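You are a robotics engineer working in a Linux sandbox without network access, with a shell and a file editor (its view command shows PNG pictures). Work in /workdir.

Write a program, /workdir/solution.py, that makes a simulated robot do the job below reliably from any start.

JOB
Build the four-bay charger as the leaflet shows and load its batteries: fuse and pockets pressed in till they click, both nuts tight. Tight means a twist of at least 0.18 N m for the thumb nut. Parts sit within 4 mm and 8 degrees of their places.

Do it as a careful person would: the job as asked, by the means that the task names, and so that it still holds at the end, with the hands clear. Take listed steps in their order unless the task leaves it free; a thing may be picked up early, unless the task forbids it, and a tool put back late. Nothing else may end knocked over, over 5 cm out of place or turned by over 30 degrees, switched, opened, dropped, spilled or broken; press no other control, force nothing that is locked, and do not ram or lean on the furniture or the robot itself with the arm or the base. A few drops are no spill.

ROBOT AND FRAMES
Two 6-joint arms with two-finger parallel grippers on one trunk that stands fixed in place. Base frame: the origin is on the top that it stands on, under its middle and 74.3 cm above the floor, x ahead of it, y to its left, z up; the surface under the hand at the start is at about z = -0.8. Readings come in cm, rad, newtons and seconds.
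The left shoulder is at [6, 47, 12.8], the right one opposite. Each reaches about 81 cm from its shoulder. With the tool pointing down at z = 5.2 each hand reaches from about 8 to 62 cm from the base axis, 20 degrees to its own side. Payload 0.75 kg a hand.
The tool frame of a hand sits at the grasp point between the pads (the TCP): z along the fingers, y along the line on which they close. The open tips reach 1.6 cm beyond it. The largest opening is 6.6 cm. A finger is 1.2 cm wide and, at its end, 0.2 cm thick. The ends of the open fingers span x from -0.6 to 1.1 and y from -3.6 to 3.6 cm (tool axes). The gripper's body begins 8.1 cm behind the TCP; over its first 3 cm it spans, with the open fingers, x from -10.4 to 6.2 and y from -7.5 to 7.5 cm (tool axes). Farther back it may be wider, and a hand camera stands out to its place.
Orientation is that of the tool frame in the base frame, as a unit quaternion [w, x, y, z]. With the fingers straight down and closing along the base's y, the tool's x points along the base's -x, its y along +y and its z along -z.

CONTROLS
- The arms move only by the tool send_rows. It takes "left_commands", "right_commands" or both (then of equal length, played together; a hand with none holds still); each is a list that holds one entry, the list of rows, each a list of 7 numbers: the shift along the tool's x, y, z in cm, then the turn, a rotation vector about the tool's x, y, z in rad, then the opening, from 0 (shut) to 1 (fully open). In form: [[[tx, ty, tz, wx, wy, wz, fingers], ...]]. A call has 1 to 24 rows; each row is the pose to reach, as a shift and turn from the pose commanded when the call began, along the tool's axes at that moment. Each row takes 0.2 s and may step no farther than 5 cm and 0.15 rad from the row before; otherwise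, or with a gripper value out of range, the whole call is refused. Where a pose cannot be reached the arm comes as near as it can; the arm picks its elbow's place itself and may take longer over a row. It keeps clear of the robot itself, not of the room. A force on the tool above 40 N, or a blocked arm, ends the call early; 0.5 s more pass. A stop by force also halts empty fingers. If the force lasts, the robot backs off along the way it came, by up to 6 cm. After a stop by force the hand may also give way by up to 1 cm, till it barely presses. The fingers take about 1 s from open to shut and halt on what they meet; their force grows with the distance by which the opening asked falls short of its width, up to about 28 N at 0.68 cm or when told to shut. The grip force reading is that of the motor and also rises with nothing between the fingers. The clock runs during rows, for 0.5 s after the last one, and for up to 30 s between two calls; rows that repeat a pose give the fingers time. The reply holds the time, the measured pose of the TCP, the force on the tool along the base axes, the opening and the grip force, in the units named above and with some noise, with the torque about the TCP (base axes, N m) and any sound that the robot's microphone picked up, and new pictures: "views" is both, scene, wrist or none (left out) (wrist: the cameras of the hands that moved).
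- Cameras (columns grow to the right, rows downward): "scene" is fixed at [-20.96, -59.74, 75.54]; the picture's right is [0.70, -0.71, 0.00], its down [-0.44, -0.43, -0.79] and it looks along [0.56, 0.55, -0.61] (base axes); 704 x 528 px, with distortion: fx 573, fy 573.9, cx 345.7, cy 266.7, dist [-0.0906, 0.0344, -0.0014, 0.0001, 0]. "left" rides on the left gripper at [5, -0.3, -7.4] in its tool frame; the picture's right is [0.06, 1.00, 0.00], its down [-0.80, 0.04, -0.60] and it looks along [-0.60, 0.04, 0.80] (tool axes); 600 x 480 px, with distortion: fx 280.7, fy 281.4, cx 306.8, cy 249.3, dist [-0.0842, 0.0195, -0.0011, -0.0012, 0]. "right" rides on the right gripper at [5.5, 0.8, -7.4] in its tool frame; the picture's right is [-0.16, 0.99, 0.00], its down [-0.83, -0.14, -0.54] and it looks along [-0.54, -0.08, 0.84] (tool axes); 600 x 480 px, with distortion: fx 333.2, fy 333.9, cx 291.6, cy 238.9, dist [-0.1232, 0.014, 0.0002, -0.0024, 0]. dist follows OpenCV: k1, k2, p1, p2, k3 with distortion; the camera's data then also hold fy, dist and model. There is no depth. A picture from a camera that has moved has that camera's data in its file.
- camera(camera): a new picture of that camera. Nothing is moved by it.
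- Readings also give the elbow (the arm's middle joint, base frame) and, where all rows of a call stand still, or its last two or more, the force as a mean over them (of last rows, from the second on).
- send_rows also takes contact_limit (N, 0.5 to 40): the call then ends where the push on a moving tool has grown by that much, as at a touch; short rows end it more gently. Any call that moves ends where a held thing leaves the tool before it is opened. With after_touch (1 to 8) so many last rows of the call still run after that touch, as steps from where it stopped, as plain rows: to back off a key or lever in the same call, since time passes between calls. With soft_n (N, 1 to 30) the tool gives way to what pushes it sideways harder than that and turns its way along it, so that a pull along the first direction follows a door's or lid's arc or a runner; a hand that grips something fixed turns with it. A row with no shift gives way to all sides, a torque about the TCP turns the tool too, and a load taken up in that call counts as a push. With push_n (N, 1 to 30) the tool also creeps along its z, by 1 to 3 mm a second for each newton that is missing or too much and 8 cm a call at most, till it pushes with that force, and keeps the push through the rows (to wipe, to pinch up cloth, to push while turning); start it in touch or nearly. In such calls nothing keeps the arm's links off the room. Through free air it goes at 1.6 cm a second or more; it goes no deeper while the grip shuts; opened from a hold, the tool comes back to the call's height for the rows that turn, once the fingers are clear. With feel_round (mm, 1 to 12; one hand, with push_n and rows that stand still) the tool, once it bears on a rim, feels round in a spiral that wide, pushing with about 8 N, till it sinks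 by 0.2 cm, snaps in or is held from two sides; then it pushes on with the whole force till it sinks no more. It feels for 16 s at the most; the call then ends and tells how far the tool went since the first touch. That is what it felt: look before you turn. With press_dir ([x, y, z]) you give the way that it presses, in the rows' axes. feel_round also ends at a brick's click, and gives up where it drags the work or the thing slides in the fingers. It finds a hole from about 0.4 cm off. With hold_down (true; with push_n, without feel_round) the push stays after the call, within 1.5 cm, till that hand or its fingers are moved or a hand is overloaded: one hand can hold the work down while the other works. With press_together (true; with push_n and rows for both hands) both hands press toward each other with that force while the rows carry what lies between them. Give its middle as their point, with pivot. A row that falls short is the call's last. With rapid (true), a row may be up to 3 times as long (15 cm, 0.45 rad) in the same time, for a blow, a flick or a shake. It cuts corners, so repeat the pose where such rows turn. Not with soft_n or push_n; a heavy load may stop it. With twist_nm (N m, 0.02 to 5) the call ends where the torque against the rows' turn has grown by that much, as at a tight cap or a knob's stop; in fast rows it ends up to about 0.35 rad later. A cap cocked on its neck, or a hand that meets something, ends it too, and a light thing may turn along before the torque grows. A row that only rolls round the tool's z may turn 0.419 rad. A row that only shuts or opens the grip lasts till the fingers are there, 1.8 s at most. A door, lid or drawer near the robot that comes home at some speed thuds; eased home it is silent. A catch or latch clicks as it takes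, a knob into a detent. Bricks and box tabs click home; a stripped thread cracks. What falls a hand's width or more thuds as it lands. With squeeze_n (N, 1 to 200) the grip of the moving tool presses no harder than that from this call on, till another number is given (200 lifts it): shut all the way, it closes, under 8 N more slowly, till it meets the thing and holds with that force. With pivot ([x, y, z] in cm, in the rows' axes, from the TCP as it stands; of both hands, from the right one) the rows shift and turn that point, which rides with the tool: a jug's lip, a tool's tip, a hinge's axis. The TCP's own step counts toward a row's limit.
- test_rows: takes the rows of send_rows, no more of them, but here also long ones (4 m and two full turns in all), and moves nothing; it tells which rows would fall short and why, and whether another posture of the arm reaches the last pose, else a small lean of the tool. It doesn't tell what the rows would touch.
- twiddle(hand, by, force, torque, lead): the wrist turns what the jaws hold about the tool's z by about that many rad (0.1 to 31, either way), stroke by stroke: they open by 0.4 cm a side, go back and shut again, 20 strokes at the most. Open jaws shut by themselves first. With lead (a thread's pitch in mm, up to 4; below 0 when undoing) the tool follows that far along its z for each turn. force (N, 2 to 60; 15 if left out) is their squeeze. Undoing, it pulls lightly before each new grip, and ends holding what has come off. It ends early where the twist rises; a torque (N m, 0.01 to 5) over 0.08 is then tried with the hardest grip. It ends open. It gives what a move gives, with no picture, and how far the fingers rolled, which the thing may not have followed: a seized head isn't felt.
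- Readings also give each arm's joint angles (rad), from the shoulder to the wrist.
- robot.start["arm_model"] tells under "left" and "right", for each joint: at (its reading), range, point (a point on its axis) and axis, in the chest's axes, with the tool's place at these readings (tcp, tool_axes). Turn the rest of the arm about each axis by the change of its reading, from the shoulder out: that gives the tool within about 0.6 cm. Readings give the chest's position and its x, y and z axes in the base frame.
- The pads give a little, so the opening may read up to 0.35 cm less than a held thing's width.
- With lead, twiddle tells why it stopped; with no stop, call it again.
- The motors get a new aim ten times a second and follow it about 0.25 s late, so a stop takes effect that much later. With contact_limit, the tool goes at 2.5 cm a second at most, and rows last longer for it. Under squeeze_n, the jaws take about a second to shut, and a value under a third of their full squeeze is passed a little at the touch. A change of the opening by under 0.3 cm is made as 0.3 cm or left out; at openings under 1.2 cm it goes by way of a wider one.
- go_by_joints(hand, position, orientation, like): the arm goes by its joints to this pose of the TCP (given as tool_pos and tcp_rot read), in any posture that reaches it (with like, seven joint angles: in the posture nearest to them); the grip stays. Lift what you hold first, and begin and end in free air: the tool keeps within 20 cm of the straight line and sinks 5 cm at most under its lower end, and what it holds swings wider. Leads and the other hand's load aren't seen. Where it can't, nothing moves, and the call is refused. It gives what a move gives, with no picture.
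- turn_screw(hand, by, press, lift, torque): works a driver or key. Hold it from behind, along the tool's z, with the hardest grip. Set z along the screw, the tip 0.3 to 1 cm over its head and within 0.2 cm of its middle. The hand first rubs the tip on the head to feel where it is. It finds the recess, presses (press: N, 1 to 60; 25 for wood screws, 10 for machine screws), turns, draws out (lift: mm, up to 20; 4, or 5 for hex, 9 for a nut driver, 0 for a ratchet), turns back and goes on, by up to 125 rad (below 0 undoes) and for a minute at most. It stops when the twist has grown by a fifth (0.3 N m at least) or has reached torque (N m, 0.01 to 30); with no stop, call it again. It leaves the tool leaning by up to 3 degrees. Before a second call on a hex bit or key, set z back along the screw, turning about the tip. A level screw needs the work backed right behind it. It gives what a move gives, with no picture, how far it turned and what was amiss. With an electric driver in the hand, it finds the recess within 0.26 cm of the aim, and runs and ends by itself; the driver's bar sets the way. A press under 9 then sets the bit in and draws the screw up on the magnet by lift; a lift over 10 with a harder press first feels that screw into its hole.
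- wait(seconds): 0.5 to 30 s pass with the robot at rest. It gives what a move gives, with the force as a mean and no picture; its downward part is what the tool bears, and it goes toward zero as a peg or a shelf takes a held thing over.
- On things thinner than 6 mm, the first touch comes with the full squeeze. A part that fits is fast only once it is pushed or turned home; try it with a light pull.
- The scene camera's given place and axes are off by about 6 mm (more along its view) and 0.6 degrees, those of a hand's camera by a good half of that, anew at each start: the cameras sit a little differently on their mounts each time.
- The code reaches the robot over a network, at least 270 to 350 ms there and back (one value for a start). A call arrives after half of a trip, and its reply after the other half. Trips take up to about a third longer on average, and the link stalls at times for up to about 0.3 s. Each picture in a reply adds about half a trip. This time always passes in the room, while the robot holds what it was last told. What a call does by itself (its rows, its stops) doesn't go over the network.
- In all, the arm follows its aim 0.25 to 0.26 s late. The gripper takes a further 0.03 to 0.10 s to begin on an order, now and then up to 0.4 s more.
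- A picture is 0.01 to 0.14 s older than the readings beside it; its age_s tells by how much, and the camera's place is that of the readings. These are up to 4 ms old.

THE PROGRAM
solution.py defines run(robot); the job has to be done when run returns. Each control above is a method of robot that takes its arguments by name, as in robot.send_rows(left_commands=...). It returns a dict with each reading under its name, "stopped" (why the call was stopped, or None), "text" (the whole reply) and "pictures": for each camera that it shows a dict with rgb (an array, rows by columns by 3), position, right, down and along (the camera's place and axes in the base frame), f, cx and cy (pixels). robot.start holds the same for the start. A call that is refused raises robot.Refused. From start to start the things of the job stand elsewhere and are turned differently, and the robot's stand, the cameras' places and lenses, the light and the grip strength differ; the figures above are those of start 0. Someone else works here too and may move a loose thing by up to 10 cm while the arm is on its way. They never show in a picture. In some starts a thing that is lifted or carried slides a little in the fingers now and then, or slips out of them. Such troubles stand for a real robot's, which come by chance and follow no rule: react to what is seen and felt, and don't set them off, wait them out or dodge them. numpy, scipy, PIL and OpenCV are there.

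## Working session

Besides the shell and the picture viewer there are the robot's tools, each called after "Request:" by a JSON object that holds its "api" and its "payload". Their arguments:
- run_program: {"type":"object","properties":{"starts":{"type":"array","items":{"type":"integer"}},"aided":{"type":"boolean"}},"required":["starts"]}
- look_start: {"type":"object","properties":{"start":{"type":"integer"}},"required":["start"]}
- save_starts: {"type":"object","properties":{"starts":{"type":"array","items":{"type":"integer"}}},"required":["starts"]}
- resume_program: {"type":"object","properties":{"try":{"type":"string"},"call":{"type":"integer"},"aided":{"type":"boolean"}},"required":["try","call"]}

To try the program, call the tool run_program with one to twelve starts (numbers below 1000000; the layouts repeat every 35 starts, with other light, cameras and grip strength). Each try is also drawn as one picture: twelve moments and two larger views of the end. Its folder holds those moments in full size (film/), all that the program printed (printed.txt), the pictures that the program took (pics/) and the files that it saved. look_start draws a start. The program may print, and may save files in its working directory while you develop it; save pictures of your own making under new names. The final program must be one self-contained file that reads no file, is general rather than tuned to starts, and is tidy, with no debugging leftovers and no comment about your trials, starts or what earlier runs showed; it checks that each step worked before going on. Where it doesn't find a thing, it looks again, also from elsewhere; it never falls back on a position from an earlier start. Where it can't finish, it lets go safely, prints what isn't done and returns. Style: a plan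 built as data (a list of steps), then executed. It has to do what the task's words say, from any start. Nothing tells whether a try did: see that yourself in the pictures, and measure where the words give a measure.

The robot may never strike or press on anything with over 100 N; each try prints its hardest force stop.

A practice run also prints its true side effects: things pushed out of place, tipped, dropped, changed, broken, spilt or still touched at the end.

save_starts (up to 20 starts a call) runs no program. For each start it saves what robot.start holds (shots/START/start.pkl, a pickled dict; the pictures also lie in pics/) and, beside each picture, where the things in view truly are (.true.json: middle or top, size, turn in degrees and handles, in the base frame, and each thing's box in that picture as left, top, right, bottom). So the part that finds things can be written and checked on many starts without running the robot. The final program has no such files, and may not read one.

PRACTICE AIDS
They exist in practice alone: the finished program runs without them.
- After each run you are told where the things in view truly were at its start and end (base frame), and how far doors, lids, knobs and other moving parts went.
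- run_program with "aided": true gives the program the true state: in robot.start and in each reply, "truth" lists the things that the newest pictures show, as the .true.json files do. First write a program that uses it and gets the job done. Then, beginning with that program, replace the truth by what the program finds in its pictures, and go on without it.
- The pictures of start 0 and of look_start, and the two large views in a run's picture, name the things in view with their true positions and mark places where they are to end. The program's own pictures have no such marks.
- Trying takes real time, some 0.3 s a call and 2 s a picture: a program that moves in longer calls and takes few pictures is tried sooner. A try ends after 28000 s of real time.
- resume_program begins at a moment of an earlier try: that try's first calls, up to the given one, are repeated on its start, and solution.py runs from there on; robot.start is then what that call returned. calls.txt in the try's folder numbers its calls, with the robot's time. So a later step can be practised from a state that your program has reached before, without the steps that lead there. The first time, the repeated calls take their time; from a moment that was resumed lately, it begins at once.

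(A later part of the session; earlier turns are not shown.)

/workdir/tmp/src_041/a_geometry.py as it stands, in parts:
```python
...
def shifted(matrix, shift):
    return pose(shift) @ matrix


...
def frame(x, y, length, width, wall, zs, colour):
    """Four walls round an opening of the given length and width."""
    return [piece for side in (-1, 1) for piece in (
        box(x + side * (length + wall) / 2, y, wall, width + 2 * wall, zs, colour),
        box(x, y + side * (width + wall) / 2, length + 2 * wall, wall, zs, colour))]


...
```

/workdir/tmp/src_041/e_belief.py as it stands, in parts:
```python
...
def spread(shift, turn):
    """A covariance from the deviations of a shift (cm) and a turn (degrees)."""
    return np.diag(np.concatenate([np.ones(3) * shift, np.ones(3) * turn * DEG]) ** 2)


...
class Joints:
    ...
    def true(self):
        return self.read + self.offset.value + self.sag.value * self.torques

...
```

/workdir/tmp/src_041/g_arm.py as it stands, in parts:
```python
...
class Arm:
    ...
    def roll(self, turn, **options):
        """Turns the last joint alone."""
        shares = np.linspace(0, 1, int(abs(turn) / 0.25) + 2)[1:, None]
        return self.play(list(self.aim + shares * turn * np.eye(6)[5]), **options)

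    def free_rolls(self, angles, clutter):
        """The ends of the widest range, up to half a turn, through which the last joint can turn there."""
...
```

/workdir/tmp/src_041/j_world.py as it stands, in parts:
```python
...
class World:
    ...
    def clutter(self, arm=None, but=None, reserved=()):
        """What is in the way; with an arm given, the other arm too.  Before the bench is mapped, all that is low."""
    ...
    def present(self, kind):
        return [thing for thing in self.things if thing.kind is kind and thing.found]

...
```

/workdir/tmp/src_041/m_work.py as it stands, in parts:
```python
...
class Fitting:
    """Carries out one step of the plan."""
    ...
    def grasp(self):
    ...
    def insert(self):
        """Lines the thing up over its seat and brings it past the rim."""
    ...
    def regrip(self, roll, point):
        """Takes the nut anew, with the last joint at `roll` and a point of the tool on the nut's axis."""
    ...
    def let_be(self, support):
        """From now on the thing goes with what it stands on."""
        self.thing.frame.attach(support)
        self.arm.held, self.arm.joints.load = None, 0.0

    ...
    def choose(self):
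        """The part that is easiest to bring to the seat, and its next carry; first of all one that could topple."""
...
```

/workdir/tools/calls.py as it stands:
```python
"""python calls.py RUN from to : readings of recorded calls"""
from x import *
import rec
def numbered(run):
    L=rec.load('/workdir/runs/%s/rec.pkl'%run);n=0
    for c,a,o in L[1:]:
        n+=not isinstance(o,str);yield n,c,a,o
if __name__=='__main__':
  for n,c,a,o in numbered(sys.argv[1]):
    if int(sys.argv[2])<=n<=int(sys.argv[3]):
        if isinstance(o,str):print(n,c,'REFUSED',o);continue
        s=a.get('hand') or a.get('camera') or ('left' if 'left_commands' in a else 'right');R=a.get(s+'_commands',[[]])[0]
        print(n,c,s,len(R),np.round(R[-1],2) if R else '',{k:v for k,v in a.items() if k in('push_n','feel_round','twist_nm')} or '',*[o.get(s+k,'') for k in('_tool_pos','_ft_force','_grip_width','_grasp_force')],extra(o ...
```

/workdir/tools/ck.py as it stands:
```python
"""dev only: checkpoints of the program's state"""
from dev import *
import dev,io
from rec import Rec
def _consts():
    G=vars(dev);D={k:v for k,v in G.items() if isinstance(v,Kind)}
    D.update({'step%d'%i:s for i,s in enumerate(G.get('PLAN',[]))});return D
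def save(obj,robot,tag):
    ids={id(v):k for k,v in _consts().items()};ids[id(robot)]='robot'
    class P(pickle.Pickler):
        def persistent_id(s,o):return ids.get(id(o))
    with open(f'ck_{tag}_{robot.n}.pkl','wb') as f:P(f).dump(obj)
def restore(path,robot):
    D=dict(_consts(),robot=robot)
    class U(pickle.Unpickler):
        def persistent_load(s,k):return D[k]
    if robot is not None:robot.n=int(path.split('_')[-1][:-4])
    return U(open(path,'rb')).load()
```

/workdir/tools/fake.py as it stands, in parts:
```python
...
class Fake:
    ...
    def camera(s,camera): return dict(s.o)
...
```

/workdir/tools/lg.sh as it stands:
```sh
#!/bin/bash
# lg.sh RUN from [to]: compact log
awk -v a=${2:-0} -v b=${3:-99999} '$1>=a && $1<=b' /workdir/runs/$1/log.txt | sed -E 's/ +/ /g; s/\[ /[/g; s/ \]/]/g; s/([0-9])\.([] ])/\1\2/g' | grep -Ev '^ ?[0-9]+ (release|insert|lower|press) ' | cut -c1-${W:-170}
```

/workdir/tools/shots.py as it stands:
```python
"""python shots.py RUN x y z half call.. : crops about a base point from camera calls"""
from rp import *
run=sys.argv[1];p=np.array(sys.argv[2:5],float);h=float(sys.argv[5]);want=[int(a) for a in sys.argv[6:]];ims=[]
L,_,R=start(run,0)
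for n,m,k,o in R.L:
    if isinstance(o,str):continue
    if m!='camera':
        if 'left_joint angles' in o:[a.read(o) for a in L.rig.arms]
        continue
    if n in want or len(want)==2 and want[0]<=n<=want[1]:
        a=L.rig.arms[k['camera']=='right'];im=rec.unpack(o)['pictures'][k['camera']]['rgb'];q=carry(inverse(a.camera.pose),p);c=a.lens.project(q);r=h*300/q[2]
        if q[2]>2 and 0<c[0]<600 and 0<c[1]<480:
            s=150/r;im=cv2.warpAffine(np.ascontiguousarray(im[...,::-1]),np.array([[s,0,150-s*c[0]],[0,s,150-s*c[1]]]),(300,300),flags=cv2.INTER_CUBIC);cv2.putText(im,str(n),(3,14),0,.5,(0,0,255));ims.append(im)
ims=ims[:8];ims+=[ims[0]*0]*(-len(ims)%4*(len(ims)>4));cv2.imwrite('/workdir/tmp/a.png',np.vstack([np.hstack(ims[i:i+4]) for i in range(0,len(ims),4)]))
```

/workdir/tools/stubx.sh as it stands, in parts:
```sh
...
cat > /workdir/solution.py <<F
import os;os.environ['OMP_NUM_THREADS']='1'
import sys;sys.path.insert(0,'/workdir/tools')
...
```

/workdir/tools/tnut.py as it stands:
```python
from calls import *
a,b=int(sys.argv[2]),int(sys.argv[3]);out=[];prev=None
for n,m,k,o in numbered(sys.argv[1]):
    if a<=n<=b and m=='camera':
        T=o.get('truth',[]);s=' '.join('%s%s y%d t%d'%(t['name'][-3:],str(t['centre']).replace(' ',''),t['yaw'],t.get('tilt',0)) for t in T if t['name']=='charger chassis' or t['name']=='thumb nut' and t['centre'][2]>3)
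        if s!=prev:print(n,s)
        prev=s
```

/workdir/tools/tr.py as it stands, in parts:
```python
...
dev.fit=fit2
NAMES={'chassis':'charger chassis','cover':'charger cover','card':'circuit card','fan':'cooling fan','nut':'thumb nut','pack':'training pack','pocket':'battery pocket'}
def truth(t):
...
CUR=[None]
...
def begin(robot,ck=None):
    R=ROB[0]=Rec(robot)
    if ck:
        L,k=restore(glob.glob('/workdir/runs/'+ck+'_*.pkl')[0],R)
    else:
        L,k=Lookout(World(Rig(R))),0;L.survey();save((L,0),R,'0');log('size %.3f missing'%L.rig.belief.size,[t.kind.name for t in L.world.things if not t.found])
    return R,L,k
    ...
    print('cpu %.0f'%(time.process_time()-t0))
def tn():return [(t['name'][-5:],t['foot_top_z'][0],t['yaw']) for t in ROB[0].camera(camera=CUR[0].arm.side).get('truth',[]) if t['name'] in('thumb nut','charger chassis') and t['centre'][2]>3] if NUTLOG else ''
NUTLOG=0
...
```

```bash
cd /workdir/tools; W=150 ./lg.sh 041_start16 452 560 | grep -v "cover ok\|settle\|roll -" | head -60; python tnut.py 041_start16 468 560 | head -20
```

```text
 456 sight l chassis ok 0.56 n33 s0.5 [0.2 -0.4 -0 -0 0 -0.1] T[0 3 -14] t0
 456 sight r chassis ok 0.77 n28 s0.4 [-0 0 0 -0 0 -0] T[0 3 -14] t0
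 456 check [0.8 -0.3 -0.2 -0.1 -0.1 -0.1] F[1 -1 -4] w3.42
 456 STEP 9
 456 CARRY nut left final from [46 7] tilt 0 0 w2.42 cost 4.0
 461 sight l nut ok 0.78 n217 s1.3 [-1.2 0.4 0.3 -0.1 0.3 -1.2] T[-1 4 -7] t0
 465 grasp [-0.3 0 0.7 -0 0 0] w2.33
 467 sight l nut ok 0.54 n292 s1.0 [0.4 -0 1.1 1.2 0.6 0.3] T[1 3 -6] t0
 470 sight l stud ok 0.70 n20 s1.0 [0.6 -0.3 0 0 0 0] 
 470 sight l nut ok 0.58 n276 s0.7 [0 -0.2 0.1 -0.4 -0.4 0.2] T[-1 2 -6] t1
 472 sight r nut ok 0.42 n55 s2.1 [-1.9 1.2 -3.5 2 3.5 0] T[-1 3 -9] t1
 475 sight r stud ok 0.88 n15 s0.4 [-0.1 0.1 0 0 0 0] 
 475 sight l stud FAIL 0.00 n0 s0.0 [0 0 0 0 0 0] 
 475 sight r nut FAIL 0.29 n42 s1.2 [0 0 0 0 0 0] T[-1 2 -9] t5
 475 sight l nut ok 0.64 n286 s3.4 [2.3 -1.3 1.5 -1.8 -2.7 0.4] T[-2 1 -8] t5
 477 dip 1.42 [-0.7 -0.4 12.7 0.1 0.2 -0.1] F[-2 3 0] w2.34
 478 dip 0.35 0.08 [-0 -1 9 -0.3 0.5 -0.2] F[-4 5 0] w2.34
 480 sight r stud FAIL 0.00 n0 s0.0 [0 0 0 0 0 0] 
 480 sight l stud FAIL 0.00 n0 s0.0 [0 0 0 0 0 0] 
 480 sight r nut ok 0.69 n34 s2.1 [-0.9 0.6 4.2 -0.7 -1.4 0.1] T[-1 3 -4] t2
 480 sight l nut ok 0.66 n286 s1.4 [-0.6 0.1 -0.4 0.3 0.9 -0.1] T[-1 3 -4] t2
 480 !! The nut: it came down on the rim.
 482 sight l nut ok 0.61 n283 s0.6 [0.4 -0.3 -0.5 -0.4 -0.7 0] T[-2 2 -5] t2
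 500 work seen in 7 T[-1 2 -5] t0
 500 CARRY nut left final from [33 44] tilt 20 0 w2.34 cost 4.8
 504 sight l stud ok 0.55 n31 s1.2 [-0.2 -0.1 -0 0 0 0] 
 504 sight l nut ok 0.59 n279 s0.2 [0.1 -0.1 -0.3 -0 0.1 -0] T[-1 2 -5] t0
 506 sight r nut ok 0.64 n45 s0.7 [-0.2 0.1 0.5 -1.2 -2 -0] T[-2 2 -4] t0
 509 sight r stud ok 0.82 n13 s0.7 [-0 0 0 0 0 0] 
 509 sight l stud FAIL 0.00 n0 s0.0 [0 0 0 0 0 0] 
 509 sight r nut ok 0.65 n35 s1.1 [0.1 -0.1 0.7 0.2 0.3 -0] T[-2 2 -4] t2
 509 sight l nut ok 0.56 n285 s1.4 [-0.5 0.2 -0.2 0.8 1.5 0] T[-1 2 -4] t2
 513 dip 0.64 [0.1 0.7 15 0.4 -0.1 -0.1] F[-2 1 1] w2.33
 514 dip 0.35 0.08 [0.3 0.2 10.5 -0 0.2 -0.1] F[-2 2 0] w2.33
 515 dip 0.35 0.13 [-0.3 -0.5 8.1 -0.3 0.6 -0.2] F[-2 2 3] w2.33
 517 sight r stud FAIL 0.00 n0 s0.0 [0 0 0 0 0 0] 
 517 sight l stud FAIL 0.00 n0 s0.0 [0 0 0 0 0 0] 
 517 sight r nut ok 0.51 n33 s0.6 [-0.3 0.2 -0.4 -0.7 -1 0] T[-1 3 -4] t0
 517 sight l nut ok 0.65 n282 s1.5 [0.2 -0.1 0.5 0.7 1.2 0.2] T[-1 2 -4] t0
 525 roll 2.7 tw 0.06 [0 0 1] 2.31 [-0.3 -0.8 -0.5 0.1 0 -82.1] 
 532 roll 2.7 tw 0.04 [-1 1 0] 2.31 [-0.2 -0.8 -1.7 0 0.4 -81.9] 
 538 >> send_rows stopped in row 2 (left hand): the torque grew by the amount asked; the commanded pose is now the measured one
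 538 roll 2.7 tw -0.27 [-1 4 0] 2.24 [-0.2 -0.5 0.1 -0 0.1 127.2] 
 546 tighten 0.36 
 546 screw [0 0 0 -0 -0 -0] F[2 -5 0] w2.24
 551 check [0 0 0 -0 -0 -0] F[0 -2 -3] w4.34
 551 STEP 10
 551 CARRY nut right final from [30 -29] tilt 0 0 w2.42 cost 3.5
 555 sight r nut ok 0.74 n182 s1.1 [0.2 -0.2 0.2 -0.3 -0.1 0.3] T[3 0 -6] t0
 560 dip 0.28 
470 sis[31.4,1.2,3.4] y-95 t0 nut[32.5,10.5,11.6] y65 t1
474 sis[31.4,1.2,3.4] y-95 t0 nut[32.1,10.2,9.5] y64 t5
479 sis[31.4,1.2,3.4] y-95 t0 nut[32.1,10.4,7.9] y64 t2
482 sis[31.4,1.2,3.4] y-95 t0 nut[32.2,10.5,14.1] y64 t2
486 sis[31.4,1.2,3.4] y-95 t0 nut[32.7,43.7,30.5] y-177 t20
497 sis[31.4,1.2,3.4] y-95 t0 nut[32.7,43.7,30.5] y-176 t20
504 sis[31.4,1.2,3.4] y-95 t0 nut[32.0,10.5,12.2] y65 t0
506 sis[31.4,1.2,3.4] y-95 t0 nut[32.1,10.5,12.2] y65 t0
508 sis[31.4,1.2,3.4] y-95 t0 nut[32.2,10.2,9.1] y65 t2
516 sis[31.4,1.2,3.4] y-95 t0 nut[32.1,10.3,7.4] y66 t0
529 sis[31.4,1.2,3.4] y-95 t0 nut[32.1,10.3,7.4] y-88 t0
535 sis[31.4,1.2,3.4] y-95 t0 nut[32.1,10.3,7.3] y120 t0
542 sis[31.4,1.2,3.4] y-95 t0 nut[32.2,10.3,7.3] y118 t0
550 sis[31.1,1.5,3.4] y-93 t0 nut[31.6,10.6,7.3] y121 t0
```

```bash
cd /workdir/tools; python - <<'F'
from calls import *
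def show(run,a,b):
  for n,m,k,o in numbered(run):
    if a<=n<=b and m=='send_rows':
        s=[x for x in k if 'commands' in x][0].split('_')[0];r=k[s+'_commands'][0]
        print(n,len(r),'rz %.2f'%r[-1][5],'j6',o[s+'_joint angles'][6],'tq',o[s+'_wrist_torque'],'F',o[s+'_ft_force'],o[s+'_grip_width'],(o['stopped'] or '')[:25])
show('041_start16',531,547)
print()
# strokes before tight, in all runs
for d in sorted(glob.glob('/workdir/runs/04*/log.txt')+glob.glob('/workdir/runs/039*/log.txt')):
    out=[];tot=0
    for l in open(d):
        w=l.split()
        if w[1]=='STEP':tot=0
        if w[1]=='roll' and float(w[2])>0 and float(l.split(']')[1].split()[0])<3:tot+=float(w[2])
        if w[1]=='tighten':out.append('%.0f:%s'%(tot,w[2]))
    print(d.split('/')[-2],' '.join(out))
F
python shots.py 041_start16 32 10.4 7 3 529 551
```

```text
531 2 rz 0.00 j6 2.854 tq [-0.03, 0.07, -0.02] F [-0.3, -1.1, 0.1] 2.31 
532 11 rz 2.68 j6 0.175 tq [0.12, 0.01, 0.04] F [-0.8, 0.7, 0.2] 2.31 
533 2 rz 0.00 j6 0.173 tq [0.12, 0.06, 0.0] F [0.0, -0.5, -1.5] 3.71 
534 11 rz -2.68 j6 2.843 tq [-0.03, -0.01, 0.02] F [-0.9, 2.0, -1.9] 3.71 
536 1 rz -0.01 j6 2.852 tq [0.02, -0.18, -0.06] F [1.8, -3.5, 1.5] 3.71 
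537 2 rz 0.00 j6 2.855 tq [0.24, -0.36, 0.04] F [1.3, -4.5, -0.1] 2.24 
538 11 rz 2.68 j6 2.806 tq [-0.15, -0.51, -0.27] F [-1.4, 4.0, 0.1] 2.24 stopped in row 2 (left ha
539 2 rz 0.00 j6 2.831 tq [0.08, -0.13, -0.13] F [-3.3, 0.3, 5.9] 3.67 
541 1 rz -0.02 j6 2.831 tq [-0.01, -0.17, -0.11] F [-0.3, 0.0, 2.5] 3.71 
543 2 rz -0.01 j6 2.834 tq [-0.01, 0.18, -0.18] F [2.9, -9.6, -3.2] 3.71 
544 1 rz 0.00 j6 2.836 tq [0.01, 0.05, -0.09] F [1.1, -5.8, -0.7] 3.71 
545 2 rz 0.00 j6 2.84 tq [0.09, -0.31, -0.06] F [3.4, -5.0, -0.1] 2.24 
546 1 rz 0.05 j6 2.836 tq [0.17, -0.57, 0.36] F [2.3, -5.3, 0.0] 2.24 
547 1 rz -0.03 j6 2.833 tq [0.25, -0.3, 0.03] F [-1.7, 1.2, -0.1] 2.24 

039_start0 45:0.29 48:0.34 45:0.37
039_start11 39:0.30 38:0.31
039_start12 39:0.32 39:0.33
039_start13 
040_start13 48:0.36 48:0.32
040_start15 44:0.32 45:0.31
040_start17 39:0.33 39:0.32
040_start19 34:0.33 36:0.32
041_start0 45:0.32 45:0.32
041_start16 8:0.36 48:0.35
041_start17 39:0.28 42:0.31 42:0.31
041_start18 39:0.31 39:0.33
041_start36 33:0.34 33:0.31
041_start37 33:0.29 36:0.33 31:0.27 32:0.26
041_start38 36:0.32 36:0.38
041_start39 43:0.27 46:0.37 45:0.36
```

View /workdir/tmp/a.png

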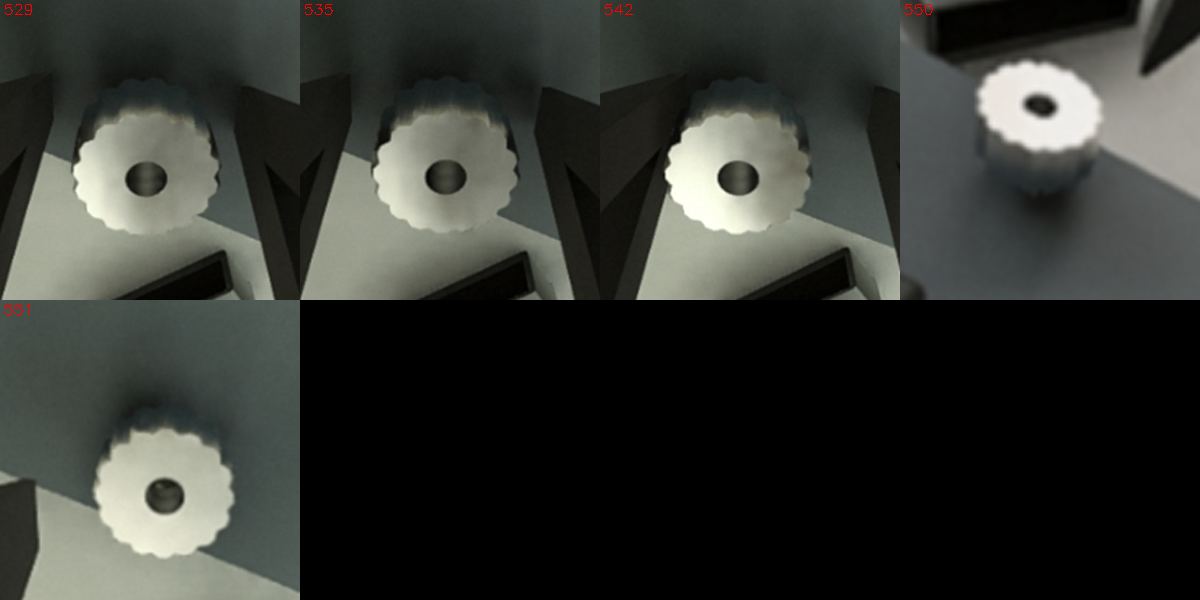

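```bash
cd /workdir; cat > solution.py <<'F'
import os;os.environ['OMP_NUM_THREADS']='1'
import sys;sys.path.insert(0,'/workdir/tools')
import tr
from x import *
def run(robot):
    R,L,k=tr.begin(robot,'041_start16/ck_10');W=L.world
    F=tr.CUR[0]=Fitting(L,PLAN[9]);t=F.thing=[t for t in W.present(NUT) if t.fitted][0];t.fitted=t.fast=False
    def tn():return [(x['foot_top_z'][0],x['yaw'],x.get('tilt',0)) for x in R.camera(camera=F.arm.side).get('truth',[]) if x['name']=='thumb nut' and x['centre'][2]>3]
    t.frame.put(F.base.frame,shifted(F.seat,.6*Z),spread(.1,1))
    F.choose();print(tn());F.grasp();a=F.arm;F.let_be(F.base.frame)
    first,last=a.free_rolls(a.joints.true,W.clutter(a,t))
    def stroke(p,q,nm):
        F.regrip(p,0*X);r=a.roll(q-p,twist_nm=nm);print('%.1f'%(a.joints.true[5]-p),'%.2f'%a.twist,a.width,bool(r['stopped']),re.findall('heard.*',r['text']),tn())
    stroke(first,last,.12);stroke(first,last,.12)
    for i in range(4):stroke(last,first,.12 if i==0 else 1.5)
    for i in range(6):stroke(first,last,.12)
F
```

```text
(no output)
```

Request:
{"api": "resume_program", "payload": {"try": "041_start16", "call": 551, "aided": true}}

```text
start 16: the program ran to its end; ended at 1283 s after 105 calls; force stops 0; side effects: gang nut0 is still touched; picture: runs/042_start16/film.png
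truly, at the start (base frame, cm): charger chassis middle [31.4, 1.1, 3.4], turned -95.0 degrees; power supply middle [13.4, -22.6, 1.3], turned 176.0 degrees; circuit card middle [46.4, -5.3, 2.2], turned 98.0 degrees; circuit card middle [46.4, -8.6, 2.2], turned 90.0 degrees; circuit card middle [47.2, -10.7, 2.2], turned 95.0 degrees; circuit card middle [47.5, -14.4, 2.2], turned 95.0 degrees; cooling fan middle [29.8, -33.9, 1.6], turned 114.0 degrees; capacitor middle [11.9, -14.1, 1.4], turned 17.0 degrees; charger cover middle [46.2, 27.6, 3.5], turned -89.0 degrees; training pack middle [36.0, -29.1, 4.0], turned 98.0 degrees; training pack middle [40.8, -28.5, 4.0], turned 98.0 degrees; training pack middle [45.5, -27.8, 4.0], turned 98.0 degrees; training pack middle [50.2, -27.2, 4.0], turned 98.0 degrees; fuse middle [27.1, -17.4, 0.0], turned -165.0 degrees; thumb nut middle [45.6, 6.8, 0.4], turned 158.0 degrees; thumb nut middle [29.3, -29.3, 0.4], turned 137.0 degrees
truly, at the end (base frame, cm): charger chassis middle [31.1, 1.5, 3.4], turned -93.0 degrees; power supply middle [35.1, 4.2, 2.1], turned 87.0 degrees; circuit card middle [27.8, 7.9, 2.5], turned 88.0 degrees; circuit card middle [27.6, 4.6, 2.5], turned 87.0 degrees; circuit card middle [27.3, -2.0, 2.5], turned 87.0 degrees; circuit card middle [27.4, 1.3, 2.5], turned 87.0 degrees; cooling fan middle [34.7, -2.8, 2.5], turned -93.0 degrees; charger cover middle [31.1, 1.5, 4.4], turned -93.0 degrees; training pack middle [36.0, -29.1, 4.0], turned 98.0 degrees; training pack middle [40.8, -28.5, 4.0], turned 98.0 degrees; training pack middle [45.5, -27.8, 4.0], turned 98.0 degrees; training pack middle [50.2, -27.2, 4.0], turned 98.0 degrees; thumb nut middle [31.5, 10.7, 7.1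], turned 158.0 degrees; thumb nut middle [29.3, -29.3, 0.4], turned 137.0 degrees; battery pocket middle [12.8, 25.6, 0.8], turned 73.0 degrees; battery pocket middle [13.2, 0.5, 0.8], turned 2.0 degrees
[(6.5, 121.0, 0)]
3.0 0.01 2.37 False [] [(6.5, -51.0, 0)]
3.0 0.00 2.31 False [] [(6.4, 142.0, 0)]
-3.0 -0.03 2.31 False [] [(6.5, -47.0, 0)]
-3.0 -0.07 2.37 False [] [(6.5, 125.0, 0)]
-3.0 -0.05 2.37 False [] [(6.6, -64.0, 0)]
-3.0 -0.02 2.31 False [] [(6.6, 107.0, 0)]
3.0 0.10 2.31 False [] [(6.6, -65.0, 0)]
3.0 0.06 2.37 False [] [(6.5, 123.0, 0)]
3.0 0.02 2.37 False [] [(6.5, -49.0, 0)]
3.0 -0.02 2.31 False [] [(6.4, 142.0, 0)]
3.0 0.05 2.34 False [] [(6.4, -30.0, 0)]
3.0 0.04 2.38 False [] [(6.3, 158.0, 0)]
```

```bash
cd /workdir && wc -l src/*.py && ls tools runs | head -150
```

```text
   207 src/a_geometry.py
   155 src/b_models.py
   302 src/c_vision.py
    84 src/d_chain.py
   149 src/e_belief.py
    92 src/f_clutter.py
   398 src/g_arm.py
    91 src/h_views.py
   210 src/i_detect.py
   111 src/i_hunt.py
   249 src/j_world.py
   172 src/k_grips.py
   106 src/l_survey.py
   435 src/m_work.py
    25 src/n_run.py
  2786 total
runs:
002_start1
004_start7
005_start10
005_start2
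005_start4
005_start5
006_start11
006_start3
006_start5
006_start9
007_start2
007_start4
007_start7
008_start2
008_start4
009_start0
009_start1
009_start2
009_start3
010_start10
010_start11
010_start4
010_start5
010_start6
010_start7
010_start8
010_start9
011_start12
011_start13
011_start16
011_start18
012_start16
013_start16
014_start16
015_start16
016_start1
016_start10
016_start16
016_start3
017_start1
017_start10
017_start16
017_start3
018_start10
019_start10
020_start10
021_start10
022_start10
023_start10
024_start10
025_start10
026_start10
027_start10
028_start10
029_start10
030_start10
031_start10
032_start10
033_start10
034_start10
035_start1
035_start2
035_start3
035_start4
036_start5
036_start6
036_start7
036_start8
037_start12
037_start14
037_start6
037_start9
038_start12
039_start0
039_start11
039_start12
039_start13
040_start13
040_start15
040_start17
040_start19
041_start0
041_start16
041_start17
041_start18
041_start36
041_start37
041_start38
041_start39
042_start16

tools:
__pycache__
build.sh
calib.py
calls.py
ck.py
dev.py
e_body.py
e_nut.py
ed.py
ev.sh
ex.py
fake.py
fr.py
kin_data.py
kin_fit.py
lg.sh
m_chassis.py
m_crop.py
m_finger.py
m_ortho.py
m_pack.py
m_parts.py
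m_rack.py
mont.py
q.py
q2.py
rec.py
replay.py
rp.py
shots.py
stub.sh
stubx.sh
sv.py
t_body.py
t_cal.py
t_col.py
t_det.py
t_feas.py
t_fric.py
t_fu.py
t_hunt.py
t_lab.py
t_plan.py
t_route.py
t_s2.py
t_servo.py
t_sight.py
t_ter.py
t_top.py
t_wall.py
t_why.py
tnut.py
tr.py
tru.py
x.py
z.py
zz.py
```

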